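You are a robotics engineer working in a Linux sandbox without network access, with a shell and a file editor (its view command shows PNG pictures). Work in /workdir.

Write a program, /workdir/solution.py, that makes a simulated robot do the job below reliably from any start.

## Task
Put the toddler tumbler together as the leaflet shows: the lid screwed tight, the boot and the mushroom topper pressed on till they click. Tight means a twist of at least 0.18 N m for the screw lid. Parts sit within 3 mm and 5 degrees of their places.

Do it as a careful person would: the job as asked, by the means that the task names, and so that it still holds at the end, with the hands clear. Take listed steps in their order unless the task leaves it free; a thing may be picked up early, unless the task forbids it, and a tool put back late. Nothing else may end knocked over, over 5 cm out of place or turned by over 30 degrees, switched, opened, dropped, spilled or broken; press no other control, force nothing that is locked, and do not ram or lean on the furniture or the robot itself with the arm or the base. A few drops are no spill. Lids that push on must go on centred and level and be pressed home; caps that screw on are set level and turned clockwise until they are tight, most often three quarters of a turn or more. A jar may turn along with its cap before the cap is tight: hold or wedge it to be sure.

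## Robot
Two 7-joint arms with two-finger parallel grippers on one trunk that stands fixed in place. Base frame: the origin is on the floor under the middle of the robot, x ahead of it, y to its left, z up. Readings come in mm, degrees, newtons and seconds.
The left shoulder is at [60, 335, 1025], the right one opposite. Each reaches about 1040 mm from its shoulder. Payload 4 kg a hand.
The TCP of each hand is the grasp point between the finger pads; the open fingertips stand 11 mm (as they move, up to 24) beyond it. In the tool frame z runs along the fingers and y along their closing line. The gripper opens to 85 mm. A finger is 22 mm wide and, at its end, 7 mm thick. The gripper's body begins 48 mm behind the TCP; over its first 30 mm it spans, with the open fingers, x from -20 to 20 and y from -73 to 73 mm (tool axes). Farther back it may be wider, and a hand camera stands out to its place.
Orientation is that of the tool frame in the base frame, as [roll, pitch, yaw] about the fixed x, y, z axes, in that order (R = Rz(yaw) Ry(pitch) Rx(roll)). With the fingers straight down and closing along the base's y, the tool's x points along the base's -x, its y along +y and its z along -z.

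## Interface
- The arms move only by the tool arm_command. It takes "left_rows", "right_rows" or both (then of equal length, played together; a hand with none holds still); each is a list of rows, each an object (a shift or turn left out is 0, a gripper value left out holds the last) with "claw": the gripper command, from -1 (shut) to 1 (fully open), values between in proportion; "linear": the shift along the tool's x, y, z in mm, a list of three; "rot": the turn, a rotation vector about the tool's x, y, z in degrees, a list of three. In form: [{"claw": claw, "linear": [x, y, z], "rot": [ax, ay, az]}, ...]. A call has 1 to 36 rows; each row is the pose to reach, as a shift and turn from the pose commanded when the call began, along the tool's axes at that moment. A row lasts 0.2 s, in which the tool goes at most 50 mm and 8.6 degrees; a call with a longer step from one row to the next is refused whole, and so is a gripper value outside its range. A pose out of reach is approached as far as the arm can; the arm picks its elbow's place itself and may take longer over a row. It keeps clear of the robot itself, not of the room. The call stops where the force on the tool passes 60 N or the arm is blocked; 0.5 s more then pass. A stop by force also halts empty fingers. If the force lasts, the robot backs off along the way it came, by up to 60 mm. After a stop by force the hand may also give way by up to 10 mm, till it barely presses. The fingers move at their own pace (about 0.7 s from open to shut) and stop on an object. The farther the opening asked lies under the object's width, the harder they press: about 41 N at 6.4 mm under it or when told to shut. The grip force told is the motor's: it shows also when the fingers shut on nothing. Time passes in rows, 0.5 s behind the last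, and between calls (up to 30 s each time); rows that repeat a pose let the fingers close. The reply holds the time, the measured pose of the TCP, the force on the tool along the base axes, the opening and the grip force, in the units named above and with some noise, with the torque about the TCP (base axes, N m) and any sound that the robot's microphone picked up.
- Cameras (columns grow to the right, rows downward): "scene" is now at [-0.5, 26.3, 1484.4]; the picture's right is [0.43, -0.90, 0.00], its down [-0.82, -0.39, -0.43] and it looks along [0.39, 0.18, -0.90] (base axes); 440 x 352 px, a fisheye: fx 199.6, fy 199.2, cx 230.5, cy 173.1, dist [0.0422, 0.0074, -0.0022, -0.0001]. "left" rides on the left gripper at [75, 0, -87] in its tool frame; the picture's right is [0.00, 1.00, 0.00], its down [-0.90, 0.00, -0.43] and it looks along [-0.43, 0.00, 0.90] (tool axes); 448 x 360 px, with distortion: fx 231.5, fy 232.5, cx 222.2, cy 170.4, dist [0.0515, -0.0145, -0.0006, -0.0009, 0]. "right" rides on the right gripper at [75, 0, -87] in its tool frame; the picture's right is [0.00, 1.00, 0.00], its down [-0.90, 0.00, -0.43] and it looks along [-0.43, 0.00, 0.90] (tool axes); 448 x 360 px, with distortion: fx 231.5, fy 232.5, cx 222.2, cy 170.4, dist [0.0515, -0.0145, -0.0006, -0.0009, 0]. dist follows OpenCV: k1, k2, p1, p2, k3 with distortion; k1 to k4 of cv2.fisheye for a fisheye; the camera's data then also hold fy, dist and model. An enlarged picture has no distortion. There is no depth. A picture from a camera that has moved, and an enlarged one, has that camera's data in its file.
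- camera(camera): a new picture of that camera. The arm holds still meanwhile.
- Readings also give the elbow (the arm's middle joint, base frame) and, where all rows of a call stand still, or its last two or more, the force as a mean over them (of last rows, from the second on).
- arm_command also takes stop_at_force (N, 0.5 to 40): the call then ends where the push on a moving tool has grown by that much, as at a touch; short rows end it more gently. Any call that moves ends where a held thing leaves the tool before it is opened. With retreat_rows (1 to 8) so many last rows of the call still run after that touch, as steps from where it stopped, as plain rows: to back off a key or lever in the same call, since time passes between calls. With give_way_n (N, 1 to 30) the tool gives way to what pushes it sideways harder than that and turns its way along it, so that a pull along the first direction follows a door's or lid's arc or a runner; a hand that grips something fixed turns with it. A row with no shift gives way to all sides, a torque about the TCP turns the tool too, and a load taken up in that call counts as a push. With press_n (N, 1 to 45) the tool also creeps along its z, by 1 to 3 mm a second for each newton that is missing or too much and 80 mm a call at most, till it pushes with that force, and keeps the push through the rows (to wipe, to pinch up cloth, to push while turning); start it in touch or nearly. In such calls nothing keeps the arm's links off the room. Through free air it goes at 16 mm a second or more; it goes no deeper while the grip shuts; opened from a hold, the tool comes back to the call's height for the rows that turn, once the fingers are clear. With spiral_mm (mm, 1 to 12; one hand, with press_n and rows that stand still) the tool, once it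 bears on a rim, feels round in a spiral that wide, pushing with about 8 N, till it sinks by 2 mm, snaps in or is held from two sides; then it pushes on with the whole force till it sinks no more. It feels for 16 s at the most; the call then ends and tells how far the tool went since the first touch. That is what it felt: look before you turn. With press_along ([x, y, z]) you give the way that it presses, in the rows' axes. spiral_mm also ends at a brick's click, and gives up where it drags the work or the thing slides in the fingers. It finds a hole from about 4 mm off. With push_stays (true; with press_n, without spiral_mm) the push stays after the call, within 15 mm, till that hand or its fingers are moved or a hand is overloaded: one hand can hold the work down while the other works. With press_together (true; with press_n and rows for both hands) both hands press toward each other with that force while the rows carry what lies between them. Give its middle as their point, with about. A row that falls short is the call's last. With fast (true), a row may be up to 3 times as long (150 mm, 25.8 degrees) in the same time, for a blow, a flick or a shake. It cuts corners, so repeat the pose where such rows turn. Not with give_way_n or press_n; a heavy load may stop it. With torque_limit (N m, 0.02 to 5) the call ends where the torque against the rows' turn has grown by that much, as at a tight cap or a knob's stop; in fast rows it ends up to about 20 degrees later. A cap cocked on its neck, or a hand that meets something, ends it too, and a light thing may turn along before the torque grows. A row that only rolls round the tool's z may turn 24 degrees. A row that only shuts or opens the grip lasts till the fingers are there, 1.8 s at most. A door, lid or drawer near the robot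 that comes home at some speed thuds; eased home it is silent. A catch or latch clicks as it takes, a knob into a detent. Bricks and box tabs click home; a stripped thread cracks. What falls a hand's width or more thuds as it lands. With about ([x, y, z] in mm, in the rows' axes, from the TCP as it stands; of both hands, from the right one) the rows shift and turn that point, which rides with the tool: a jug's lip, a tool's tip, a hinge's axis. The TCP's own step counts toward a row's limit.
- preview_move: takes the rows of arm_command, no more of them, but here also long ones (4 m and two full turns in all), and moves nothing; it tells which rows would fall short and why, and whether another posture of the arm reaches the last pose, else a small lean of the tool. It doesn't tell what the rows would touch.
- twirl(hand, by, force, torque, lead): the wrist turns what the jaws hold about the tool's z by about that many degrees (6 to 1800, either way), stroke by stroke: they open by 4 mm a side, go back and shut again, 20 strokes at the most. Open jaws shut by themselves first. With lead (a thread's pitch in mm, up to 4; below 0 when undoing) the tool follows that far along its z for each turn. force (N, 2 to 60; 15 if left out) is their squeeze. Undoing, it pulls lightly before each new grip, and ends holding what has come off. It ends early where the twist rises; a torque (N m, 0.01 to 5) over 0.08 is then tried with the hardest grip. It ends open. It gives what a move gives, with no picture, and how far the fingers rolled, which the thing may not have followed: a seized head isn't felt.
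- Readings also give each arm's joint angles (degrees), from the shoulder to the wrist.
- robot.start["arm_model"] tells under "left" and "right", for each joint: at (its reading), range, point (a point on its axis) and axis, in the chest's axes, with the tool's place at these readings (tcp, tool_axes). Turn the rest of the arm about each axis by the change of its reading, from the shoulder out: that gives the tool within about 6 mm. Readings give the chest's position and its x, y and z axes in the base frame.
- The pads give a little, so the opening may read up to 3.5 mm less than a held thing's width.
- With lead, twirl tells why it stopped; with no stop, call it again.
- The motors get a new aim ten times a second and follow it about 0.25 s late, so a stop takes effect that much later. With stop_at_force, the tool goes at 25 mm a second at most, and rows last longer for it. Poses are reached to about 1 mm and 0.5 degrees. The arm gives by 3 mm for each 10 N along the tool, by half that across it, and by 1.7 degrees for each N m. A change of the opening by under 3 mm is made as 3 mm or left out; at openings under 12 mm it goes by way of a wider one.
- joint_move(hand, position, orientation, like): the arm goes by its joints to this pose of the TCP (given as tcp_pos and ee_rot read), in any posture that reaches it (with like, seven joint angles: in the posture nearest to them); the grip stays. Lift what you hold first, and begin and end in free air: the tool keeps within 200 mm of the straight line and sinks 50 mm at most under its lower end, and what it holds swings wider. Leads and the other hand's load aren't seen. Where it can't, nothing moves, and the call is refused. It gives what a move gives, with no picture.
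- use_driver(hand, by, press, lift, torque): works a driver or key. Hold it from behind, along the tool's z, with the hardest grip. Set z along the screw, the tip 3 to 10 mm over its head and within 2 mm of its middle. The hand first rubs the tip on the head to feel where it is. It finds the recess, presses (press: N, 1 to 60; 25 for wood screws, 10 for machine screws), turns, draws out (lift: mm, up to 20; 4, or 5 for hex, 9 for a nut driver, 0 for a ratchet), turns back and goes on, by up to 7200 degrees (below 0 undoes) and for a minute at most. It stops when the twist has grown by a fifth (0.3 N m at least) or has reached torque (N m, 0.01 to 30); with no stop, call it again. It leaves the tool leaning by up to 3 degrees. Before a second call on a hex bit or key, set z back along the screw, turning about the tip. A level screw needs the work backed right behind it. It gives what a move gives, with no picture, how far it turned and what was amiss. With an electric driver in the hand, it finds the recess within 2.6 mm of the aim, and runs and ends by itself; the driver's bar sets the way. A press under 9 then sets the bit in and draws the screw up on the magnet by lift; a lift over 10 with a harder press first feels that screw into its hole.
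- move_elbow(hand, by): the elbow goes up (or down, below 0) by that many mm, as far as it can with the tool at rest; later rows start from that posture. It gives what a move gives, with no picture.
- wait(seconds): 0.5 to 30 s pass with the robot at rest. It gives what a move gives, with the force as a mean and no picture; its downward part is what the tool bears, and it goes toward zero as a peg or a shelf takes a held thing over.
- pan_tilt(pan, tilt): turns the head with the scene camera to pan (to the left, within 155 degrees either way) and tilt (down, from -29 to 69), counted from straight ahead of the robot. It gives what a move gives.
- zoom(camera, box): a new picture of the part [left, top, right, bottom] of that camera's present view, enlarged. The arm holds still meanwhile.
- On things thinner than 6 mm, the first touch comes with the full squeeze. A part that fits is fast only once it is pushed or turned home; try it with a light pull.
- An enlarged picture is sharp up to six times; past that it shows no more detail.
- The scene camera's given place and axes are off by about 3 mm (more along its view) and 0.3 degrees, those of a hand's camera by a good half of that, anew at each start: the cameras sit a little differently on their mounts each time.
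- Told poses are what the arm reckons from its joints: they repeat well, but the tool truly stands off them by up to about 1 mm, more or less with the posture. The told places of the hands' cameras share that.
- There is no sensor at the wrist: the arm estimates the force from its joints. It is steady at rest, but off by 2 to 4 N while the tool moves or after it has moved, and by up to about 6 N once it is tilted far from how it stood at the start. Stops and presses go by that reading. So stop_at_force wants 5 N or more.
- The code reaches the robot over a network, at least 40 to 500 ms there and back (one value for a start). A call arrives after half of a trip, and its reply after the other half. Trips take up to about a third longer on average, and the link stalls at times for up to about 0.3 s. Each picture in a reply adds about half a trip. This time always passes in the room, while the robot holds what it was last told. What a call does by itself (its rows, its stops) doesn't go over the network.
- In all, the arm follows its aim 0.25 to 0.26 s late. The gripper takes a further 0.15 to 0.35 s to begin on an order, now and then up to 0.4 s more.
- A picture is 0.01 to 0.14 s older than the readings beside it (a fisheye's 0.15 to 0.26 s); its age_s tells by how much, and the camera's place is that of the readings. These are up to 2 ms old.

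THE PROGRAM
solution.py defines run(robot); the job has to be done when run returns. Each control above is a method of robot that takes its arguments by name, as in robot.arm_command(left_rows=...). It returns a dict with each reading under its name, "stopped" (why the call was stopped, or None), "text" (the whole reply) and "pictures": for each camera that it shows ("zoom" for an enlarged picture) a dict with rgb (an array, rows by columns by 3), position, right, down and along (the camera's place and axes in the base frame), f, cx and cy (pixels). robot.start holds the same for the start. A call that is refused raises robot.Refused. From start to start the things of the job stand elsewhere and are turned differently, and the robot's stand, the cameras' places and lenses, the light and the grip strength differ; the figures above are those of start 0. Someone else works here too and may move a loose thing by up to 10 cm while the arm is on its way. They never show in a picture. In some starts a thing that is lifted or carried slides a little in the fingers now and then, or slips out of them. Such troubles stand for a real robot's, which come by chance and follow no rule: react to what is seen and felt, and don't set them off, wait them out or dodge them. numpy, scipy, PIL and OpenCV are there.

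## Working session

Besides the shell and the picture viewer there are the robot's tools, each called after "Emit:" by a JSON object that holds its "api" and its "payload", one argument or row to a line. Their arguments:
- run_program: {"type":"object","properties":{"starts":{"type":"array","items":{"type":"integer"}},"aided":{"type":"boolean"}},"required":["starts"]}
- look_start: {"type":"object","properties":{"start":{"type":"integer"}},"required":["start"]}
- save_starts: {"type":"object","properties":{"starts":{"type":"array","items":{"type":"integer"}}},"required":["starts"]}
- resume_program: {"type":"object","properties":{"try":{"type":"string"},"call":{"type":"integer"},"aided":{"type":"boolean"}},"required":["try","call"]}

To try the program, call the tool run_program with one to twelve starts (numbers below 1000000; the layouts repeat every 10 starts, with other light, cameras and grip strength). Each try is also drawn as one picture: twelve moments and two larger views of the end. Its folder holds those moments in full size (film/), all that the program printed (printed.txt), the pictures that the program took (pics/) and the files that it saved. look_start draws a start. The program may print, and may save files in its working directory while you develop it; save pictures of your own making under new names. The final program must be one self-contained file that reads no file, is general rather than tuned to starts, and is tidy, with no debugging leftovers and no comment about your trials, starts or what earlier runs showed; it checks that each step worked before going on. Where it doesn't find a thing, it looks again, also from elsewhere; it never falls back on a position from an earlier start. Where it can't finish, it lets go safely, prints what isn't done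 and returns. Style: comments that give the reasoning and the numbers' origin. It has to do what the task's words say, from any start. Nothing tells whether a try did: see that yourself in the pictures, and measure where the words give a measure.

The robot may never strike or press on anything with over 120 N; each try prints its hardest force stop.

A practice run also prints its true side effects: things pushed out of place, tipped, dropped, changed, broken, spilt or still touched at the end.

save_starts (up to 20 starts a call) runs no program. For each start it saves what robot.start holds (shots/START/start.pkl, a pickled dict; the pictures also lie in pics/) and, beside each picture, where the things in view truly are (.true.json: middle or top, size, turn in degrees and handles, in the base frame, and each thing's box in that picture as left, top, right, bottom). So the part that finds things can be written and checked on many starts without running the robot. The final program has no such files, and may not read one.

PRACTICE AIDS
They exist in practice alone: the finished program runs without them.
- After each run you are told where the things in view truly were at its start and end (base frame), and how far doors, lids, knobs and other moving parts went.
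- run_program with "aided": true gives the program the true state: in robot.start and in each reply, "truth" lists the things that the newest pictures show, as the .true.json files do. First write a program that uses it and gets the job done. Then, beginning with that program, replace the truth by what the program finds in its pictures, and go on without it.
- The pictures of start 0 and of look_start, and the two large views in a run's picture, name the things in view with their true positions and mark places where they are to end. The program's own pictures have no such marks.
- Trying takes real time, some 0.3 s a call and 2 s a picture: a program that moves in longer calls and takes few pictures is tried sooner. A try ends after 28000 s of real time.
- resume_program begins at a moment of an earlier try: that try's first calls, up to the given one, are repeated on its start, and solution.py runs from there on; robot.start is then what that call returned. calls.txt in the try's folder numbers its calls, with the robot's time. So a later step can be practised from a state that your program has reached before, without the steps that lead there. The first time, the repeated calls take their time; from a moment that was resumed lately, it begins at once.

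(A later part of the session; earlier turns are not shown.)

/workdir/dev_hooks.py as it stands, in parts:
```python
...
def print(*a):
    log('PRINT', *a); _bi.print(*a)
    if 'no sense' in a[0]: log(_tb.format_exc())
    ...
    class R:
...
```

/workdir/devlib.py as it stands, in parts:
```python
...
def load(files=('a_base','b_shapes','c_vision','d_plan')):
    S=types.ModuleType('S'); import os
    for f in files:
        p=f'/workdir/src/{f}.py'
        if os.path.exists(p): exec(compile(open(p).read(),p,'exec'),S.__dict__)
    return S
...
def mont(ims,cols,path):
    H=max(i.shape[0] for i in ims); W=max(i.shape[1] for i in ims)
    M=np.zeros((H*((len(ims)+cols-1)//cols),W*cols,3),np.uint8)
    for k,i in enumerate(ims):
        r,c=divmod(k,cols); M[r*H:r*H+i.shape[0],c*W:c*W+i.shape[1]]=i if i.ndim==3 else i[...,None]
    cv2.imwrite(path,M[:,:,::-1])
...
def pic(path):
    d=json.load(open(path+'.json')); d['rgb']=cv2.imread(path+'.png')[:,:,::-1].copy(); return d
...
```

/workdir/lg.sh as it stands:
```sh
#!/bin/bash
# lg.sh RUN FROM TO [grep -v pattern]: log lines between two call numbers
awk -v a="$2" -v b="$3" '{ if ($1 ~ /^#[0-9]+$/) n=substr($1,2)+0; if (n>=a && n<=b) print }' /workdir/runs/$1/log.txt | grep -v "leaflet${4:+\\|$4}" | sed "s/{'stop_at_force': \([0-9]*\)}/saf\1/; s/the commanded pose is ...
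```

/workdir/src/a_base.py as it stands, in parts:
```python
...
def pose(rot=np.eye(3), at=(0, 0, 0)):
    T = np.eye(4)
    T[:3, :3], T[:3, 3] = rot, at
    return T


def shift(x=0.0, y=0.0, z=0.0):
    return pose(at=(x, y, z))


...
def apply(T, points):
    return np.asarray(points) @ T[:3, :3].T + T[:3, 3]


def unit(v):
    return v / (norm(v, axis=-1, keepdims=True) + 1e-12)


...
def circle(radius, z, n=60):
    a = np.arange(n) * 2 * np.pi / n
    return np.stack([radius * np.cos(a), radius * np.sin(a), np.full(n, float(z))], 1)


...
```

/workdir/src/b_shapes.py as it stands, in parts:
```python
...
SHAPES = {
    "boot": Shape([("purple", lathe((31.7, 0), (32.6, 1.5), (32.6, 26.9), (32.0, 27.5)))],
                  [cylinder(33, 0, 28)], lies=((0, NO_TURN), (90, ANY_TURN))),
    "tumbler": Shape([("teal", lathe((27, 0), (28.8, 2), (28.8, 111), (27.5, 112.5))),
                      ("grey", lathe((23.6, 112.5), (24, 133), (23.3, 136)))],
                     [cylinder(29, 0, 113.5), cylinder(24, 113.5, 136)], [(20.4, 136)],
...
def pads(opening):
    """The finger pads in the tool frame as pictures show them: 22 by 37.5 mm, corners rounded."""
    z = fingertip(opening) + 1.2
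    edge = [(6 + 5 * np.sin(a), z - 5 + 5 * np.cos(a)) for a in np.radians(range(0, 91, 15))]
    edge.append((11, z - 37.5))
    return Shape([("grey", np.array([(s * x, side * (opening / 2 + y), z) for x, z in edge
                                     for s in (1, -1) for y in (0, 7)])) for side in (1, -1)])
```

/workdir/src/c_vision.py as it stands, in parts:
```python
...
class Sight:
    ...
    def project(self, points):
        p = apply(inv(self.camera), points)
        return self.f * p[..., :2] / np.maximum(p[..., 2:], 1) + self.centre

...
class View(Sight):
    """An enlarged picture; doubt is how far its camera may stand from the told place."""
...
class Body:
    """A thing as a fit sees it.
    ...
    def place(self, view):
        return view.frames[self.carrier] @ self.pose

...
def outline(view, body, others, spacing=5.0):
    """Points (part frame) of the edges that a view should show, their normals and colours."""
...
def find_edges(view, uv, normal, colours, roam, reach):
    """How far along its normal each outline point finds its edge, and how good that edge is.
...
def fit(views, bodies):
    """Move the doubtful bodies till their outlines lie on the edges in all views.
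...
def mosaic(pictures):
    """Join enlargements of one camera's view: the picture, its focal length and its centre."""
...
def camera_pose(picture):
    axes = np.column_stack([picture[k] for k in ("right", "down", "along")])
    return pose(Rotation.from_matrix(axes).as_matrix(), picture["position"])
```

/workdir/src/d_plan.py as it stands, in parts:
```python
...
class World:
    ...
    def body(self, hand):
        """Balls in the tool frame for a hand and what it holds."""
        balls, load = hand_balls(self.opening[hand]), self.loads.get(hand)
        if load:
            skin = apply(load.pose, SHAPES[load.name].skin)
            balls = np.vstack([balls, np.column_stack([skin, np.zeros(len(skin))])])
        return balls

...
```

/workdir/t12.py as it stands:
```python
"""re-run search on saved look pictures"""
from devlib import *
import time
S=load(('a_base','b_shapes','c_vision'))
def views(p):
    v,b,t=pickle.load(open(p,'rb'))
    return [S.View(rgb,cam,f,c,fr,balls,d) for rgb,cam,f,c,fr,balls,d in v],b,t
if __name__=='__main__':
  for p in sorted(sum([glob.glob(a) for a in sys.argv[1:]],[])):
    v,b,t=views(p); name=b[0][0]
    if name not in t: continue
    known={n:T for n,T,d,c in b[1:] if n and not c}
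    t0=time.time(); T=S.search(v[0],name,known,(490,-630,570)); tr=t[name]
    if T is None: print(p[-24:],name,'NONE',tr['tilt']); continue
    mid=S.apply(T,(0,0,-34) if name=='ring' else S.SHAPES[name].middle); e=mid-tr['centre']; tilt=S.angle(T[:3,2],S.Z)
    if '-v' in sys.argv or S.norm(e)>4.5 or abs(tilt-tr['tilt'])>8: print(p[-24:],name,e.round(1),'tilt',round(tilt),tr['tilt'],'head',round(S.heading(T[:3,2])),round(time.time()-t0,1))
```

Emit:
{"api": "run_program", "payload": {
  "starts": [30,31,32,33,35,37],
  "aided": true
}}

```text
start 30: the program ran to its end; ended at 998 s after 605 calls; force stops 0; side effects: none; picture: runs/030_start30/film.png
truly, at the start (base frame, mm): silicone boot middle [676.0, 23.0, 754.0], turned 41.0 degrees; handle ring middle [708.0, 514.0, 757.0], turned -19.0 degrees; drinking straw middle [634.0, -86.0, 840.0], turned -112.0 degrees; toddler tumbler middle [669.0, 337.0, 769.0], turned 132.0 degrees; screw lid middle [658.0, 124.0, 757.0], turned -112.0 degrees; mushroom topper middle [763.0, 92.0, 753.0], turned -12.0 degrees; straw holder middle [634.0, -86.0, 763.0], turned -112.0 degrees
truly, at the end (base frame, mm): silicone boot middle [600.0, 45.0, 754.0], turned 29.0 degrees; handle ring middle [600.0, 44.0, 826.0], turned 16.0 degrees; drinking straw middle [600.0, 41.0, 842.0], turned -101.0 degrees; toddler tumbler middle [600.0, 45.0, 812.0], turned 132.0 degrees; screw lid middle [600.0, 45.0, 881.0], turned -127.0 degrees; mushroom topper middle [599.0, 49.0, 937.0], turned -42.0 degrees; wooden stand middle [636.0, 432.0, 784.0], turned -61.0 degrees
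Setback: the topper slipped out of the fingers.
Setback: the topper had to be laid down afresh.
Setback: the straw stays leaning.
Setback: the straw stays leaning.
Setback: the straw stays leaning.
Setback: the straw stays leaning.
Setback: the straw stays leaning.
Setback: the straw stays leaning.
Not done: topper.

start 31: the program ran to its end; ended at 765 s after 375 calls; force stops 0; side effects: none; picture: runs/030_start31/film.png
truly, at the start (base frame, mm): silicone boot middle [569.0, 174.0, 754.0], turned 10.0 degrees; handle ring middle [627.0, 337.0, 757.0], turned -22.0 degrees; drinking straw middle [810.0, -143.0, 840.0], turned -56.0 degrees; toddler tumbler middle [730.0, 199.0, 769.0], turned -136.0 degrees; screw lid middle [676.0, 58.0, 757.0], turned -58.0 degrees; mushroom topper middle [577.0, 36.0, 753.0], turned -118.0 degrees; wooden stand middle [690.0, 420.0, 784.0], turned -90.0 degrees
truly, at the end (base frame, mm): silicone boot middle [568.0, 173.0, 754.0], turned 5.0 degrees; handle ring middle [569.0, 173.0, 826.0], turned 153.0 degrees; drinking straw middle [824.0, 85.0, 744.0], turned -68.0 degrees; toddler tumbler middle [568.0, 173.0, 812.0], turned 85.0 degrees; screw lid middle [568.0, 173.0, 881.0], turned -78.0 degrees; mushroom topper middle [609.0, -29.0, 753.0], turned -150.0 degrees
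Setback: the straw slipped out of the fingers.
Setback: the topper slipped out of the fingers.
Setback: the straw had to be laid down afresh.
Setback: the straw had to be laid down afresh.
Setback: the straw had to be laid down afresh.
Setback: the straw is no longer where it was.
Setback: the straw had to be laid down afresh.
Setback: the straw is no longer where it was.
Not done: straw, topper.

start 32: the program ran to its end; ended at 940 s after 441 calls; force stops 0; side effects: none; picture: runs/030_start32/film.png
truly, at the start (base frame, mm): silicone boot middle [565.0, 39.0, 754.0], turned 55.0 degrees; handle ring middle [781.0, 54.0, 757.0], turned 80.0 degrees; drinking straw middle [631.0, -103.0, 840.0], turned -113.0 degrees; toddler tumbler middle [692.0, 210.0, 769.0], turned 174.0 degrees; screw lid middle [714.0, -191.0, 757.0], turned -82.0 degrees; mushroom topper middle [716.0, -107.0, 753.0], turned 72.0 degrees; straw holder middle [631.0, -103.0, 763.0], turned -113.0 degrees; wooden stand middle [690.0, 370.0, 784.0], turned -90.0 degrees
truly, at the end (base frame, mm): silicone boot middle [565.0, 39.0, 754.0], turned 55.0 degrees; handle ring middle [565.0, 39.0, 826.0], turned 20.0 degrees; drinking straw middle [565.0, 39.0, 842.0], turned 115.0 degrees; toddler tumbler middle [565.0, 39.0, 812.0], turned -34.0 degrees; screw lid middle [565.0, 39.0, 881.0], turned -59.0 degrees; mushroom topper middle [565.0, 39.0, 938.0], turned -74.0 degrees
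Setback: the lid slipped out of the fingers.
Setback: the straw slipped out of the fingers.
Setback: the straw is no longer where it was.
Setback: the straw is no longer where it was.
Setback: the straw was moved at the last moment.
Setback: the topper slipped out of the fingers.
Setback: the topper had to be laid down afresh.
The tumbler is put together.

start 33: the program ran to its end; ended at 501 s after 247 calls; force stops 0; side effects: none; picture: runs/030_start33/film.png
truly, at the start (base frame, mm): silicone boot middle [572.0, 46.0, 754.0], turned -37.0 degrees; handle ring middle [764.0, 201.0, 757.0], turned 91.0 degrees; drinking straw middle [602.0, -64.0, 840.0], turned -53.0 degrees; toddler tumbler middle [680.0, 225.0, 769.0], turned -87.0 degrees; screw lid middle [806.0, 25.0, 757.0], turned -90.0 degrees; mushroom topper middle [695.0, 58.0, 753.0], turned 120.0 degrees; straw holder middle [601.0, -64.0, 763.0], turned -53.0 degrees
truly, at the end (base frame, mm): silicone boot middle [573.0, 46.0, 754.0], turned -37.0 degrees; handle ring middle [638.0, 60.0, 778.0], turned 108.0 degrees; drinking straw middle [602.0, -64.0, 840.0], turned -53.0 degrees; toddler tumbler middle [573.0, 46.0, 812.0], turned 83.0 degrees; screw lid middle [671.0, 165.0, 757.0], turned -152.0 degrees; mushroom topper middle [672.0, -151.0, 753.0], turned -60.0 degrees
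Setback: the ring slipped out of the fingers.
Setback: the topper slipped out of the fingers.
Setback: the ring had to be laid down afresh.
Setback: the lid slipped out of the fingers.
Setback: the lid slipped out of the fingers.
Setback: the ring had to be laid down afresh.
Setback: the ring had to be laid down afresh.
Setback: the ring had to be laid down afresh.
Not done: ring, lid, straw, topper.

start 35: the program ran to its end; ended at 681 s after 331 calls; force stops 0; side effects: none; picture: runs/030_start35/film.png
truly, at the start (base frame, mm): silicone boot middle [593.0, -51.0, 754.0], turned -89.0 degrees; handle ring middle [555.0, 283.0, 757.0], turned -146.0 degrees; drinking straw middle [700.0, -189.0, 840.0], turned -83.0 degrees; toddler tumbler middle [709.0, 286.0, 769.0], turned 76.0 degrees; screw lid middle [646.0, 60.0, 757.0], turned 110.0 degrees; mushroom topper middle [750.0, 53.0, 753.0], turned 45.0 degrees; straw holder middle [700.0, -189.0, 763.0], turned -83.0 degrees
truly, at the end (base frame, mm): silicone boot middle [593.0, -52.0, 754.0], turned -89.0 degrees; handle ring middle [593.0, -52.0, 826.0], turned 16.0 degrees; drinking straw middle [594.0, -52.0, 842.0], turned -61.0 degrees; toddler tumbler middle [593.0, -52.0, 812.0], turned 41.0 degrees; screw lid middle [593.0, -52.0, 881.0], turned 97.0 degrees; mushroom topper middle [594.0, -52.0, 938.0], turned 25.0 degrees
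Setback: the tumbler slipped out of the fingers.
Setback: the topper slipped out of the fingers.
Setback: the topper had to be laid down afresh.
The tumbler is put together.

start 37: the program ran to its end; ended at 244 s after 122 calls; force stops 0; side effects: none; picture: runs/030_start37/film.png
truly, at the start (base frame, mm): silicone boot middle [606.0, 10.0, 754.0], turned 113.0 degrees; handle ring middle [590.0, 311.0, 757.0], turned -146.0 degrees; drinking straw middle [734.0, -103.0, 840.0], turned -94.0 degrees; toddler tumbler middle [727.0, 29.0, 769.0], turned -121.0 degrees; screw lid middle [562.0, 109.0, 757.0], turned 93.0 degrees; mushroom topper middle [690.0, 159.0, 753.0], turned -47.0 degrees; straw holder middle [734.0, -102.0, 763.0], turned -94.0 degrees; wooden stand middle [690.0, 420.0, 784.0], turned -90.0 degrees; leaflet middle [911.0, 114.0, 873.0], turned -92.0 degrees
truly, at the end (base frame, mm): silicone boot middle [606.0, 10.0, 754.0], turned 113.0 degrees; handle ring middle [590.0, 311.0, 757.0], turned -146.0 degrees; drinking straw middle [735.0, -104.0, 840.0], turned -94.0 degrees; toddler tumbler middle [699.0, -39.0, 769.0], turned -45.0 degrees; screw lid middle [562.0, 109.0, 757.0], turned 93.0 degrees; mushroom topper middle [656.0, 179.0, 753.0], turned -75.0 degrees
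Setback: the tumbler slipped out of the fingers.
Setback: the tumbler had to be laid down afresh.
Setback: neither hand can get at the tumbler.
Setback: neither hand can get at the tumbler.
Setback: neither hand can get at the tumbler.
Setback: neither hand can get at the tumbler.
Setback: neither hand can get at the tumbler.
Setback: neither hand can get at the tumbler.
Not done: tumbler, ring, lid, straw, topper.
```

```bash
cd /workdir && python3 summ.py 030 | cut -c1-900; grep -n "PRINT\|>straighten\|>press" runs/030_start30/log.txt | head -12
```

```text
030_start30 real 1189 cpu 63 sim 998.4 n 605 tw 10 [0.24, 0.44, 0.51] low v6tumb:664/0.55 v7tumb:661/0.61
    [#86 21 snap] ; DROP topper [709.0, 68.0, 868.0] ; moved topper [711.0, 67.0, 882.0] -> [765.0, 81.0, 754.0] 163 ; [#280  thud] ; *the topper slipped out of the fingers. ; *the topper had to be laid down afresh. ; [#362 21 snap] ; *the straw stays leaning. ; >inspect ; *the straw stays leaning. ; >inspect ; *the straw stays leaning. ; >inspect ; *the straw stays leaning. ; >inspect ; *the straw stays leaning. ; >inspect ; *the straw stays leaning. ; Not done: topper.
030_start31 real 888 cpu 61 sim 765.2 n 375 tw 10 [-0.03, 0.66, 0.68] low v15tumb:267/0.60 v43stra:340/0.22 v50stra:339/0.24
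    [#50 25 snap] ; #51  3 (left hand): the held thing left the tool; the commanded pose is no ; DROP straw [708.0, 36.0, 880.0] ; moved straw [709.0, 38.0, 974.0] -> [824.0, 85.0, 744.0] 90 ; [#211  thud] ; *the straw slipped out of the fingers. ; DROP topper [578.0, 19.0, 782.0] ; moved topper [579.0, 18.0, 795.0] -> [578.0, 18.0, 753.0] 0 ; *the topper slipped out of the fingers. ; *the straw had to be laid down afresh. ; *the straw had to be laid down afresh. ; #317  1 (right hand): the held thing left the tool; the commanded pose is n ; *the straw had to be laid down afresh. ; *the straw is no longer where it was. ; *the straw had to be laid down afresh. ; *the straw is no longer where it was. ; Not done: straw, topper.
030_start32 real 1295 cpu 94 sim 939.7 n 441 tw 10 [-0.03, 0.54, 0.59] low v26stra:328/0.23 v28stra:303/0.42 v30stra:163/0.21
    moved tumbler [692.0, 210.0, 769.0] -> [625.0, 276.0, 769.0] 90 ; [#62 33 snap] ; #63  3 (left hand): the held thing left the tool; the commanded pose is no ; DROP lid [687.0, -127.0, 977.0] ; moved lid [687.0, -126.0, 994.0] -> [710.0, -101.0, 757.0] 0 ; moved topper [716.0, -107.0, 753.0] -> [763.0, -86.0, 754.0] 153 ; *the lid slipped out of the fingers. ; DROP straw [607.0, -30.0, 880.0] ; moved straw [608.0, -27.0, 974.0] -> [542.0, -119.0, 745.0] 91 ; [#235  thud] ; *the straw slipped out of the fingers. ; *the straw is no longer where it was. ; *the straw is no longer where it was. ; *the straw was moved at the last moment. ; DROP topper [772.0, -83.0, 809.0] ; moved topper [764.0, -88.0, 798.0] -> [763.0, -86.0, 754.0] 152 ; *the topper slipped out of the fingers. ; *the topper had to be laid down afresh. ; [#437 25 snap]
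030_start33 real 538 cpu 89 sim 501.3 n 247 tw 0 [] low
    slid tumbler [-3.84 -0.15 -0. ] tilt 1 at [576.0, 51.0, 875.0] ; [#60 21 snap] ; DROP ring [672.0, 127.0, 915.0] ; moved ring [693.0, 140.0, 891.0] -> [638.0, 60.0, 778.0] 180 ; [#77  thud] ; *the ring slipped out of the fingers. ; DROP topper [693.0, 58.0, 784.0] ; moved topper [695.0, 58.0, 798.0] -> [697.0, -69.0, 754.0] 159 ; *the topper slipped out of the fingers. ; #123  2 (right hand): the held thing left the tool; the commanded pose is n ; *the ring had to be laid down afresh. ; DROP lid [680.0, 161.0, 769.0] ; moved lid [681.0, 159.0, 786.0] -> [685.0, 147.0, 757.0] 0 ; *the lid slipped out of the fingers. ; slid lid [ 6.45 -0.03 4.49] tilt 1 at [571.0, 215.0, 828.0] ; slid lid [30.03 4.14 15.66] tilt 1 at [578.0, 227.0, 758.0] ; #175  1 (left hand): the held thing left the tool; the commanded pose is no ; *the lid slipped out of the fingers. ; *the ring had to be laid down 
030_start35 real 844 cpu 37 sim 680.6 n 331 tw 12 [0.33, 0.4, 0.43] low
    DROP tumbler [709.0, 109.0, 847.0] ; moved tumbler [696.0, 175.0, 835.0] -> [658.0, 151.0, 769.0] 90 ; moved lid [646.0, 60.0, 757.0] -> [641.0, 52.0, 757.0] 0 ; [#26  thud] ; *the tumbler slipped out of the fingers. ; [#66 21 snap] ; #68  3 (right hand): the held thing left the tool; the commanded pose is n ; DROP topper [718.0, 22.0, 872.0] ; moved topper [718.0, 21.0, 886.0] -> [868.0, 222.0, 755.0] 130 ; [#259  thud, thud] ; *the topper slipped out of the fingers. ; moved topper [868.0, 222.0, 755.0] -> [860.0, 213.0, 753.0] 180 ; *the topper had to be laid down afresh. ; [#327 17 snap]
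030_start37 real 228 cpu 33 sim 244.0 n 122 tw 0 [] low
    DROP tumbler [727.0, 48.0, 828.0] ; moved tumbler [669.0, 11.0, 834.0] -> [699.0, -39.0, 769.0] 90 ; *the tumbler slipped out of the fingers. ; *the tumbler had to be laid down afresh. ; *neither hand can get at the tumbler. ; *neither hand can get at the tumbler. ; *neither hand can get at the tumbler. ; *neither hand can get at the tumbler. ; *neither hand can get at the tumbler. ; *neither hand can get at the tumbler. ; Not done: tumbler, ring, lid, straw, topper.
110: >press tumbler t=136.9 #78
386:PRINT Setback: the topper slipped out of the fingers.
431:PRINT Setback: the topper had to be laid down afresh.
497: >press topper t=627.8 #353
510: >straighten t=646.1 #363
539:PRINT Setback: the straw stays leaning.
550: >straighten t=698.9 #400
579:PRINT Setback: the straw stays leaning.
593: >straighten t=761.6 #441
624:PRINT Setback: the straw stays leaning.
639: >straighten t=828.1 #485
674:PRINT Setback: the straw stays leaning.
```

```bash
cd /workdir && W=230 ./lg.sh 030_start30 345 380 | cut -c1-230; W=230 ./lg.sh 030_start30 391 400 '^ *#' | cut -c1-230; python3 -c "
from devlib import *
fs=sorted(glob.glob('runs/030_start30/v*.jpg')); print([f[-18:] for f in fs[-20:]])"
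```

```text
#345 611.3 arm_c l x13 saf7 p[593.1,55.8,946.4] F[-1.2,-3.1,-0.9] T0.35/0.33 op28.0/15.8 STOP13 the force on the tool changed by as much as was asked; the commanded pose now l
#346 612.6 arm_c l claw49 p[593.1,55.8,946.4] F[-1.6,-3.2,-3.0] T0.4/0.36 op49.6/0.0 
#347 615.0 arm_c l x5 p[568.9,115.2,982.8] F[0.2,-5.0,-3.3] T0.17/0.36 op49.6/0.1 
>confirm topper t=615.0 #347
v38 topper mid [597.15 42.6 937.73] tilt 0.5 moved [ 0.12 0.86 -0.42] rot [0.29 0.51 0. ] seen [[113.84,0.94],[112.52,0.83]] TRUE [599.0,42.0,939.0] tilt 0 yaw -54.0
#350 618.2 joint l dev4 p[478.9,273.9,1007.9] F[0.4,-3.9,-2.7] T0.02/0.31 op49.6/0.0 
#351 620.8 joint l dev0 p[330.2,479.5,1079.6] F[0.5,-1.3,-1.5] T0.01/0.32 op49.6/0.1 
#352 624.3 joint r dev1 p[440.2,-430.8,1022.3] F[-0.8,-1.0,-1.4] T0.29/-0.04 op68.0/0.1 
#353 627.8 joint r dev7 p[329.9,-480.3,1080.4] F[-1.7,-1.3,-0.3] T0.03/-0.06 op68.0/0.1 
>press topper t=627.8 #353
#354 631.5 joint l dev0 p[529.0,319.8,1080.9] F[-0.6,2.0,-1.5] T-0.04/0.1 op49.6/0.0 
#355 634.4 joint l dev2 p[594.7,45.6,1020.5] F[-0.4,-1.2,0.3] T-0.01/0.07 op49.6/0.1 
>recentre left topper t=634.4 #355
v39 topper mid [602.44 40.67 937.75] tilt 0.5 moved [ 5.29 -1.92 0.01] rot [ 0. 0. -0.] seen [[88.54,0.87]] TRUE [599.0,42.0,939.0] tilt 0 yaw -54.0
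#357 636.0 arm_c l claw0 p[594.7,45.8,1021.0] F[-0.3,-1.1,0.4] T0.0/0.07 op0.0/33.6 
#358 638.2 arm_c l x8 saf10 p[603.1,40.6,984.5] F[-0.4,-0.5,-1.0] T0.07/0.08 op0.0/33.4 
>lower left t=638.2 #358
#359 640.0 arm_c l x6 saf7 p[602.4,40.5,976.2] F[0.8,-0.8,3.0] T0.04/0.07 op0.0/33.7 
#360 641.6 arm_c l x5 {'press_n': 13} p[603.4,40.5,976.1] F[-0.1,-0.3,12.7] T0.05/0.08 op0.0/33.6 
#361 643.1 arm_c l x5 {'press_n': 17} p[603.3,40.1,976.0] F[0.0,-0.1,18.3] T0.04/0.09 op0.0/33.5 
#362 644.7 arm_c l x5 {'press_n': 21} p[603.3,40.7,975.1] F[-0.3,0.4,20.5] T0.03/0.08 op0.0/33.9 heard: snap
#363 646.1 arm_c l x3 p[594.2,46.2,1005.2] F[0.2,-0.4,0.4] T-0.12/0.02 op0.0/33.9 
>straighten t=646.1 #363
#364 647.8 joint l dev0 p[600.2,44.0,1001.7] F[1.7,-0.4,-1.6] T0.03/-0.01 op0.0/34.3 
#366 649.4 arm_c l claw47 p[600.3,44.0,1001.6] F[1.7,-0.4,-1.5] T0.03/0.01 op46.8/0.1 
#367 651.8 arm_c l x9 saf10 p[603.3,42.3,956.4] F[0.6,-0.1,0.7] T-0.02/-0.01 op46.8/0.1 
#368 653.4 arm_c l claw23 p[603.4,42.2,957.7] F[0.8,-1.0,0.8] T-0.07/0.0 op28.4/18.1 
#369 654.6 arm_c l x3 p[604.5,40.6,957.4] F[-1.3,0.3,1.3] T-0.07/0.01 op28.4/16.9 
#370 656.0 arm_c l claw47 p[604.6,40.0,957.2] F[-0.8,2.4,0.2] T-0.04/0.01 op47.2/0.1 
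#371 657.1 arm_c l x3 p[599.9,44.4,1001.9] F[2.8,0.7,-0.9] T-0.04/0.02 op47.2/0.2 
#373 658.2 arm_c l claw47 p[599.9,44.4,1001.4] F[2.2,0.8,-0.8] T-0.04/0.0 op47.2/0.1 
#374 660.8 arm_c l x10 saf10 p[606.4,42.6,956.5] F[-0.4,-1.1,-0.8] T-0.11/0.02 op46.8/0.0 
#375 662.1 arm_c l claw23 p[606.3,42.6,956.8] F[-0.8,-1.4,-0.6] T-0.11/0.01 op28.8/18.3 
#376 663.9 arm_c l x6 p[603.1,39.8,957.4] F[1.1,0.4,-1.8] T0.0/0.02 op28.8/18.2 
#377 665.1 arm_c l claw47 p[603.1,39.9,957.4] F[1.9,1.0,-2.1] T0.03/0.02 op47.2/0.2 
#378 666.3 arm_c l x3 p[599.8,44.3,1001.0] F[-0.1,-0.1,-1.9] T-0.11/0.02 op47.2/0.0 
#380 667.3 arm_c l claw47 p[599.7,44.3,1001.1] F[0.0,-0.5,-1.6] T-0.12/0.03 op47.2/0.0 
v40 lid mid [603.69 41.19 883.72] tilt 0.0 moved [ 2.99 -2.6 0.06] rot [-0. -0. 0.] seen [[346.94,0.85]] TRUE [599.0,43.0,881.0] tilt 0 yaw -125.0
v40 topper mid [606.46 43.83 937.75] tilt 0.5 moved [4.02 3.15 0.02] rot [0. 0. 0.] seen [[88.22,0.9]] TRUE [602.0,46.0,937.0] tilt 5 yaw -44.0
<step cpu 8.1
PRINT Setback: the straw stays leaning.
>step topper t=689.5 #393
>survey t=689.5 #393
>inspect topper t=689.5 #396
>watch t=689.5 #396
>confirm topper t=694.8 #397
v41 topper mid [601.19 42.11 939.08] tilt 3.3 moved [-1.25 1.44 1.35] rot [-1.8 2.41 -0. ] seen [[0.0,0.0],[112.37,0.84]] TRUE [602.0,46.0,937.0] tilt 5 yaw -44.0
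>straighten t=698.9 #400
['rt30/v031_look.jpg', 'v032_last_look.jpg', 'rt30/v033_look.jpg', 'rt30/v034_look.jpg', 'v035_last_look.jpg', '0/v036_measure.jpg', '0/v037_measure.jpg', '0/v038_confirm.jpg', '/v039_recentre.jpg', '040_straighten.jpg', '0/v041_confirm.jpg', '042_straighten.jpg', '0/v043_confirm.jpg', '044_straighten.jpg', '0/v045_confirm.jpg', '046_straighten.jpg', '0/v047_confirm.jpg', '048_straighten.jpg', '0/v049_confirm.jpg', '050_straighten.jpg']
```

```bash
cd /workdir && cat > t13.py <<'E'
from t12 import *
for run,ns in (('030_start30',(39,40,42,44)),('029_start21',None),('029_start26',None),('029_start27',None)):
  for p in sorted(glob.glob(f'runs/{run}/v*_recentre.pkl')+glob.glob(f'runs/{run}/v*_straighten.pkl'))[-7:]:
    v,b,t=views(p); out=[]
    B=[S.Body(S.SHAPES[n],T,d,c) for n,T,d,c in b]; S.fit(v,B)
    for body,(n,*_) in zip(B,b):
        if body.doubt is None: continue
        mid=S.apply(body.pose,body.shape.middle); e=mid-t[n]['centre']; ray=S.unit(mid-v[0].camera[:3,3]); 
        out.append(f"{n} e{e.round(1)} cam-frame perp {((e-ray*(e@ray))@v[0].camera[:3,:3]).round(1)[:2]} ray{ray.round(2)}")
    print(p[-28:-4],*out)
E
python3 t13.py | cut -c1-220;  python3 -c "
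import pickle
for r in ('030_start30/state_363','029_start21/state_9'):
    try: print(pickle.load(open('runs/'+r+'.pkl','rb'))[0]['offset'])
    except Exception as e: print(e)"
```

```text
30_start30/v039_recentre topper e[ 3.4 -1.3 -1.3] cam-frame perp [-2.3 -3.1] ray[-0.18  0.34 -0.92]
_start30/v040_straighten lid e[ 4.7 -1.8  2.7] cam-frame perp [-2.  -3.4] ray[-0.24  0.23 -0.94] topper e[ 4.5 -2.2  0.8] cam-frame perp [-1.6 -3.9] ray[-0.3   0.31 -0.9 ]
_start30/v042_straighten lid e[ 5.  -2.   2.7] cam-frame perp [-2.1 -3.7] ray[-0.25  0.24 -0.94] topper e[ 2.1 -2.7  2.1] cam-frame perp [ 0.4 -2.1] ray[-0.32  0.32 -0.89]
_start30/v044_straighten lid e[ 5.9 -0.2  2.7] cam-frame perp [-2.7 -4. ] ray[-0.3   0.16 -0.94] topper e[4.6 1.7 0.8] cam-frame perp [-3.8 -2.4] ray[-0.39  0.24 -0.89]
_start30/v046_straighten lid e[-2.2 -5.1  2.7] cam-frame perp [-3.4 -3.2] ray[ 0.29  0.16 -0.94] topper e[-1.3 -5.5  0.9] cam-frame perp [-4.2 -3.1] ray[ 0.39  0.19 -0.9 ]
_start30/v048_straighten lid e[ 5.3 -3.5  2.7] cam-frame perp [-2.9 -4.4] ray[-0.17  0.29 -0.94] topper e[ 4.7 -1.9  0.5] cam-frame perp [-3.2 -3.3] ray[-0.2   0.39 -0.9 ]
_start30/v050_straighten lid e[1.9 4.2 2.7] cam-frame perp [-1.7 -3.2] ray[-0.25 -0.24 -0.94] topper e[-0.5  2.6 -2.9] cam-frame perp [-2.1 -2.6] ray[-0.33 -0.29 -0.9 ]
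29_start21/v009_recentre tumbler e[ 0.1  0.3 -0.3] cam-frame perp [-0.1  0.2] ray[-0.01  0.33 -0.95]
29_start21/v020_recentre tumbler e[-0.8  1.4  0.7] cam-frame perp [-1.2 -1.1] ray[ 0.31  0.8  -0.51]
29_start21/v021_recentre lid e[ 0.2 -0.3 -0.4] cam-frame perp [0.  0.2] ray[ 0.24 -0.41 -0.88]
29_start21/v034_recentre topper e[ 0.3  0.4 -0.1] cam-frame perp [ 0.4 -0.2] ray[ 0.21 -0.35 -0.91]
_start21/v035_straighten lid e[ 0.6  0.4 -0.9] cam-frame perp [ 0.7 -0.3] ray[ 0.18 -0.3  -0.94] topper e[0.5 0.2 0.9] cam-frame perp [0.6 0.4] ray[ 0.23 -0.39 -0.89]
29_start26/v006_recentre tumbler e[ 0.2  0.5 -0.3] cam-frame perp [0.1 0.4] ray[ 0.16  0.28 -0.95]
29_start26/v017_recentre tumbler e[-0.4  1.8  0.6] cam-frame perp [-0.9 -1.3] ray[ 0.26  0.82 -0.51]
29_start26/v018_recentre lid e[ 0.3 -0.7  0.6] cam-frame perp [-0.  1.] ray[ 0.24 -0.41 -0.88]
29_start26/v030_recentre topper e[ 0.5 -0.3  0.3] cam-frame perp [0.6 0.1] ray[-0.2  -0.36 -0.91]
_start26/v031_straighten lid e[ 1.1 -0.8 -0.2] cam-frame perp [1.3 0.1] ray[-0.17 -0.29 -0.94] topper e[0.6 0.2 2.3] cam-frame perp [0.4 0.6] ray[-0.22 -0.39 -0.9 ]
29_start27/v006_recentre tumbler e[-0.  -0.2  0.8] cam-frame perp [-0.1  0. ] ray[ 0.16  0.27 -0.95]
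29_start27/v017_recentre tumbler e[ 0.4 -3.2  1.8] cam-frame perp [ 0.8 -3.2] ray[ 0.32 -0.81 -0.5 ]
29_start27/v018_recentre lid e[ 2.4  2.1 -1.7] cam-frame perp [-3.  -1.7] ray[-0.41  0.25 -0.88]
29_start27/v030_recentre topper e[ 1.1 -0.7 -2. ] cam-frame perp [ 1.3 -0.7] ray[-0.2  -0.33 -0.92]
_start27/v031_straighten lid e[1.7 0.1 0.8] cam-frame perp [ 1.4 -0.6] ray[-0.17 -0.28 -0.95] topper e[ 1.  -0.2 -1. ] cam-frame perp [ 0.9 -0.7] ray[-0.22 -0.36 -0.9 ]
{'scene': array([ 4.75392265, -0.72014041,  0.64806667]), 'right': array([0.84905478, 3.1908352 , 0.34664214]), 'left': array([-2.79608516, -2.64757431, -1.03595086])}
{'scene': array([0., 0., 0.]), 'right': array([-0.83947686, -0.12569449,  0.95298895]), 'left': array([-0.55775313, -1.52253368, -4.46065902])}
```

```bash
cd /workdir && ls runs/030_start30/pics | head -14 | tr '\n' ' '; sed -n 1,12p runs/030_start30/calls.txt; cat runs/030_start30/pics/008_zoom.json | head -c 700; sed -n 1,8p runs/030_start30/log.txt | cut -c1-200; ls runs/030_start30/pics/*true* | head -2
```

```text
000_left.json 000_left.png 000_right.json 000_right.png 000_scene.json 000_scene.png 005_scene.json 005_scene.png 007_zoom.json 007_zoom.png 009_zoom.json 009_zoom.png 010_zoom.json 010_zoom.png 1 1.6 s joint_move
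2 4.3 s joint_move
3 5.5 s pan_tilt
4 5.6 s camera
5 6.4 s arm_command
6 6.5 s zoom
7 7.4 s arm_command
8 7.5 s zoom
9 7.6 s zoom
10 7.8 s zoom
11 7.9 s zoom
12 12.2 s arm_command
      #1 1.6 joint l dev5  p[329.6, 479.8, 1080.0] F[0.7, 1.0, -0.6] T-0.09/0.0 op85.3/0.0 
      #2 4.3 joint r dev1  p[329.6, -480.0, 1080.0] F[1.7, -1.4, -0.4] T0.14/-0.12 op85.3/0.1 
      #3 5.5 pan_t r  {'pan': 0, 'tilt': 48} p[330.0, -479.8, 1079.9] F[1.7, -1.5, -0.3] T0.14/-0.12 op85.3/0.0 
      #5 6.4 arm_c l claw85  p[329.7, 480.1, 1080.0] F[0.1, 1.3, -0.3] T-0.11/0.15 op85.3/0.1 
      #7 7.4 arm_c r claw85  p[330.0, -479.9, 1079.9] F[1.7, -1.4, -0.4] T0.14/-0.12 op85.3/0.1 
>step boot t=7.4 #8
 >survey t=7.4 #8
    leaflet [939, 179, 873] | stand [641, 435, 784] e[5, 3, 0] | holder [636, -86, 763] e[2, 0, 0] | tumbler [672, 339, 769] e[3, 2, 0] | boot [678, 24, 754] e[2, 1, 0] | ring [713, 517, 757] e[5, 3, cat: runs/030_start30/pics/008_zoom.json: No such file or directory
ls: cannot access 'runs/030_start30/pics/*true*': No such file or directory
```

```bash
cd /workdir && cat > t14.py <<'E'
"""calibration from saved pictures"""
from devlib import *
import re
S=load(('a_base','b_shapes','c_vision'))
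def cal(run,h,draw=False):
    d=pickle.load(open(sorted(glob.glob(f'runs/{run}/state_*.pkl'),key=lambda p:int(p.split('_')[-1][:-4]))[0],'rb'))[0]
    p=pic(sorted(glob.glob(f'runs/{run}/pics/*_zoom.png'))[h=='right'][:-4])
    cam=S.camera_pose(p); tool=cam@S.inv(d['mount'][h])
    rgb,f,c=S.mosaic([p]); v=S.View(rgb,cam,f,c,{h:tool},(np.zeros((0,3)),np.zeros(0)),0.0)
    return v,d
def overlay(v,b,bodies):
    im=cv2.resize(v.rgb,None,fx=2,fy=2,interpolation=cv2.INTER_CUBIC)
    pts,n,c=S.outline(v,b,bodies); uv=v.project(S.apply(b.place(v),pts)); miss,sc=S.find_edges(v,uv,n,c,0,2.5)
    for p,m,s in zip(uv,miss,sc): cv2.circle(im,tuple((p*2+.5).round().astype(int).tolist()),1,(0,255,0) if s>.15 and abs(m)<1.5 else (255,0,255),-1)
    return im
if __name__=='__main__':
    ims=[]
    for run in sorted(glob.glob('runs/029_*')+glob.glob('runs/030_*')):
        run=run[5:]; out=[]
        for h in S.HANDS:
            v,d=cal(run,h); b=S.Body(S.pads(85.3),np.eye(4),(2,2,2,0,0,0),h); S.fit([v],[b])
            out.append(f"{h[0]} {(-b.pose[:3,3]@d['mount'][h][:3,:3]).round(1)} {np.round(b.seen[0],2)}")
            if (run,h) in (('030_start30','left'),('029_start27','right')): ims.append(overlay(v,b,[b])[150:600])
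        print(run,*out)
    mont(ims,1,'m.png')
E
python3 t14.py
```

```text
029_start20 l [-1.4  0.7 -1.8] [215.05   0.9 ] r [-0.6 -1.5  1.2] [218.87   0.92]
029_start21 l [-0.6 -0.7 -3.4] [213.24   0.58] r [-0.7 -0.6  1. ] [216.6    0.88]
029_start22 l [ 0.8 -1.2 -0.3] [215.3    0.84] r [ 0.3 -3.   0.9] [216.74   0.94]
029_start23 l [1.6 0.8 0.6] [215.17   0.86] r [-0.7 -0.1 -2.5] [214.42   0.86]
029_start24 l [-0.1  1.2 -3.3] [211.48   0.81] r [-1.4  0.7  1.2] [215.67   0.91]
029_start25 l [-1.5  0.5 -1.5] [215.66   0.88] r [ 0.  -1.4  1.5] [217.58   0.9 ]
029_start26 l [ 0.  -0.8 -4.4] [214.21   0.84] r [-0.9 -0.7  0.9] [217.     0.87]
029_start27 l [ 0.7 -0.4  0.4] [217.26   0.85] r [-2.2 -0.5 -1.1] [214.8    0.75]
029_start28 l [-0.3  1.5  0.8] [216.22   0.85] r [0.1 1.  0. ] [214.95   0.87]
029_start29 l [-1.1 -1.5 -0.1] [216.78   0.89] r [-2.1  0.4 -0.1] [216.38   0.74]
030_start30 l [-2.9 -2.5 -0.9] [218.31   0.78] r [0.2 2.7 0.6] [212.99   0.83]
030_start31 l [-1.4 -1.4 -1.6] [215.8    0.92] r [ 1.8 -0.6 -0.7] [215.71   0.88]
030_start32 l [0.7 0.2 3.4] [218.67   0.93] r [ 3.1 -0.9  0.5] [215.16   0.89]
030_start33 l [-0.3 -0.7 -1.8] [214.58   0.84] r [-0.1  0.4 -0.1] [213.87   0.83]
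030_start35 l [ 1.6 -0.1  0.1] [215.92   0.86] r [-0.9 -0.1 -1.2] [214.54   0.84]
030_start37 l [-0.4 -0.1  0.7] [216.87   0.92] r [-0.1 -0.2 -1.6] [215.09   0.83]
```

View /workdir/m.png

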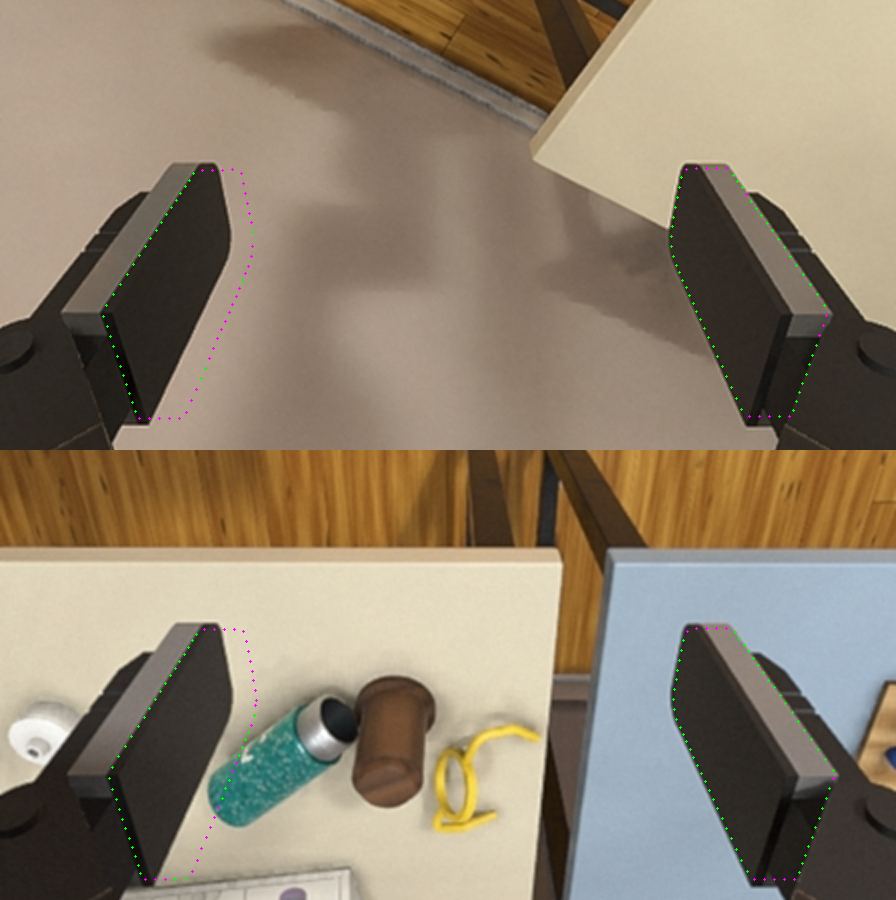

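```bash
cd /workdir && cat > t15.py <<'E'
from t14 import *
import time
for run in sorted(glob.glob('runs/02[89]_*')+glob.glob('runs/030_*')):
    run=run[5:]; out=[]
    for h in S.HANDS:
        v,d=cal(run,h); R=d['mount'][h][:3,:3]; res=[]
        for z in (0,-6,-4,-2,2,4,6):
            b=S.Body(S.pads(85.3),S.shift(*R[:,2]*z),(2,2,2,0,0,0),h); S.fit([v],[b])
            b2=S.Body(b.shape,b.pose,(.5,.5,.5,0,0,0),h); S.fit([v],[b2])
            res.append((b2.seen[0][1],-b2.pose[:3,3]@R,z))
        best=max(res,key=lambda r:r[0]); other=[r[0] for r in res if S.norm(r[1]-best[1])>1.5]
        out.append(f"{h[0]} {best[1].round(1)} {best[0]:.2f} z0 {S.norm(res[0][1]-best[1]):.1f} other {max(other,default=0):.2f} n{len(other)} spread {np.std([r[1] for r in res if S.norm(r[1]-best[1])<=1.5],axis=0).max():.1f}|")
    print(run[-7:],*out)
E
python3 t15.py
```

```text
_start0 l [ 0.1  0.1 -0.3] 0.91 z0 0.1 other 0.69 n2 spread 0.0| r [ 0.4 -0.5  1.7] 0.92 z0 0.2 other 0.72 n2 spread 0.1|
_start4 l [-0.   3.2  3. ] 0.89 z0 0.1 other 0.72 n3 spread 0.1| r [0.8 0.3 1.1] 0.87 z0 0.0 other 0.71 n2 spread 0.1|
_start6 l [-0.8 -0.1  0.6] 0.84 z0 0.0 other 0.73 n2 spread 0.4| r [-1.2  0.  -2.1] 0.87 z0 0.0 other 0.69 n2 spread 0.0|
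_start9 l [-1.1 -0.4  1.3] 0.90 z0 0.0 other 0.70 n2 spread 0.4| r [ 1.4 -0.8 -2.1] 0.87 z0 0.0 other 0.57 n1 spread 0.0|
start20 l [-1.4  0.7 -1.9] 0.90 z0 0.0 other 0.62 n2 spread 0.0| r [-0.6 -1.5  1.3] 0.92 z0 0.0 other 0.83 n3 spread 0.0|
start21 l [-0.7 -1.5 -4.8] 0.90 z0 0.6 other 0.66 n3 spread 0.3| r [-0.7 -0.7  1.1] 0.87 z0 0.0 other 0.69 n2 spread 0.1|
start22 l [ 0.8 -1.2 -0.2] 0.88 z0 0.1 other 0.70 n1 spread 0.4| r [ 0.3 -3.   1.1] 0.88 z0 0.0 other 0.67 n2 spread 0.3|
start23 l [1.6 0.8 0.6] 0.88 z0 0.0 other 0.72 n3 spread 0.1| r [-0.7 -0.1 -2.6] 0.87 z0 0.0 other 0.65 n2 spread 0.0|
start24 l [-0.   1.2 -3.3] 0.80 z0 0.0 other 0.56 n2 spread 0.0| r [-1.4  0.6  1.3] 0.93 z0 0.1 other 0.72 n2 spread 0.0|
start25 l [-1.5  0.4 -1.4] 0.89 z0 0.2 other 0.70 n3 spread 0.1| r [ 0.  -1.4  1.5] 0.90 z0 0.1 other 0.78 n2 spread 0.1|
start26 l [ 0.  -0.8 -4.5] 0.84 z0 0.0 other 0.58 n2 spread 0.0| r [-1.  -0.8  1.2] 0.86 z0 0.1 other 0.75 n3 spread 0.1|
start27 l [ 0.7 -0.4  0.2] 0.86 z0 0.2 other 0.69 n1 spread 0.4| r [0.4 1.6 3.9] 0.95 z0 6.1 other 0.77 n4 spread 0.0|
start28 l [-0.3  1.5  0.8] 0.86 z0 0.0 other 0.76 n3 spread 0.1| r [0.1 1.  0. ] 0.87 z0 0.0 other 0.72 n2 spread 0.0|
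start29 l [-1.1 -1.5 -0.1] 0.91 z0 0.0 other 0.72 n2 spread 0.2| r [0.6 2.7 5. ] 0.96 z0 6.2 other 0.74 n4 spread 0.0|
start30 l [-0.2 -0.3  4.3] 0.93 z0 6.3 other 0.78 n4 spread 0.0| r [0.2 2.7 0.7] 0.84 z0 0.1 other 0.71 n2 spread 0.0|
start31 l [-1.4 -1.4 -1.6] 0.93 z0 0.0 other 0.72 n3 spread 0.1| r [ 1.8 -0.6 -0.6] 0.86 z0 0.0 other 0.72 n2 spread 0.0|
start32 l [0.7 0.1 3.5] 0.93 z0 0.0 other 0.74 n3 spread 0.1| r [ 3.1 -0.9  0.5] 0.89 z0 0.0 other 0.66 n2 spread 0.0|
start33 l [-0.3 -0.7 -1.9] 0.84 z0 0.0 other 0.61 n2 spread 0.0| r [-0.1  0.4 -0.1] 0.84 z0 0.0 other 0.75 n2 spread 0.0|
start35 l [ 1.6 -0.1  0. ] 0.85 z0 0.1 other 0.71 n1 spread 0.1| r [-0.9 -0.1 -1.3] 0.84 z0 0.0 other 0.69 n2 spread 0.0|
start37 l [-0.4 -0.1  0.7] 0.91 z0 0.0 other 0.73 n3 spread 0.1| r [-0.1 -0.2 -1.7] 0.83 z0 0.0 other 0.57 n1 spread 0.0|
```

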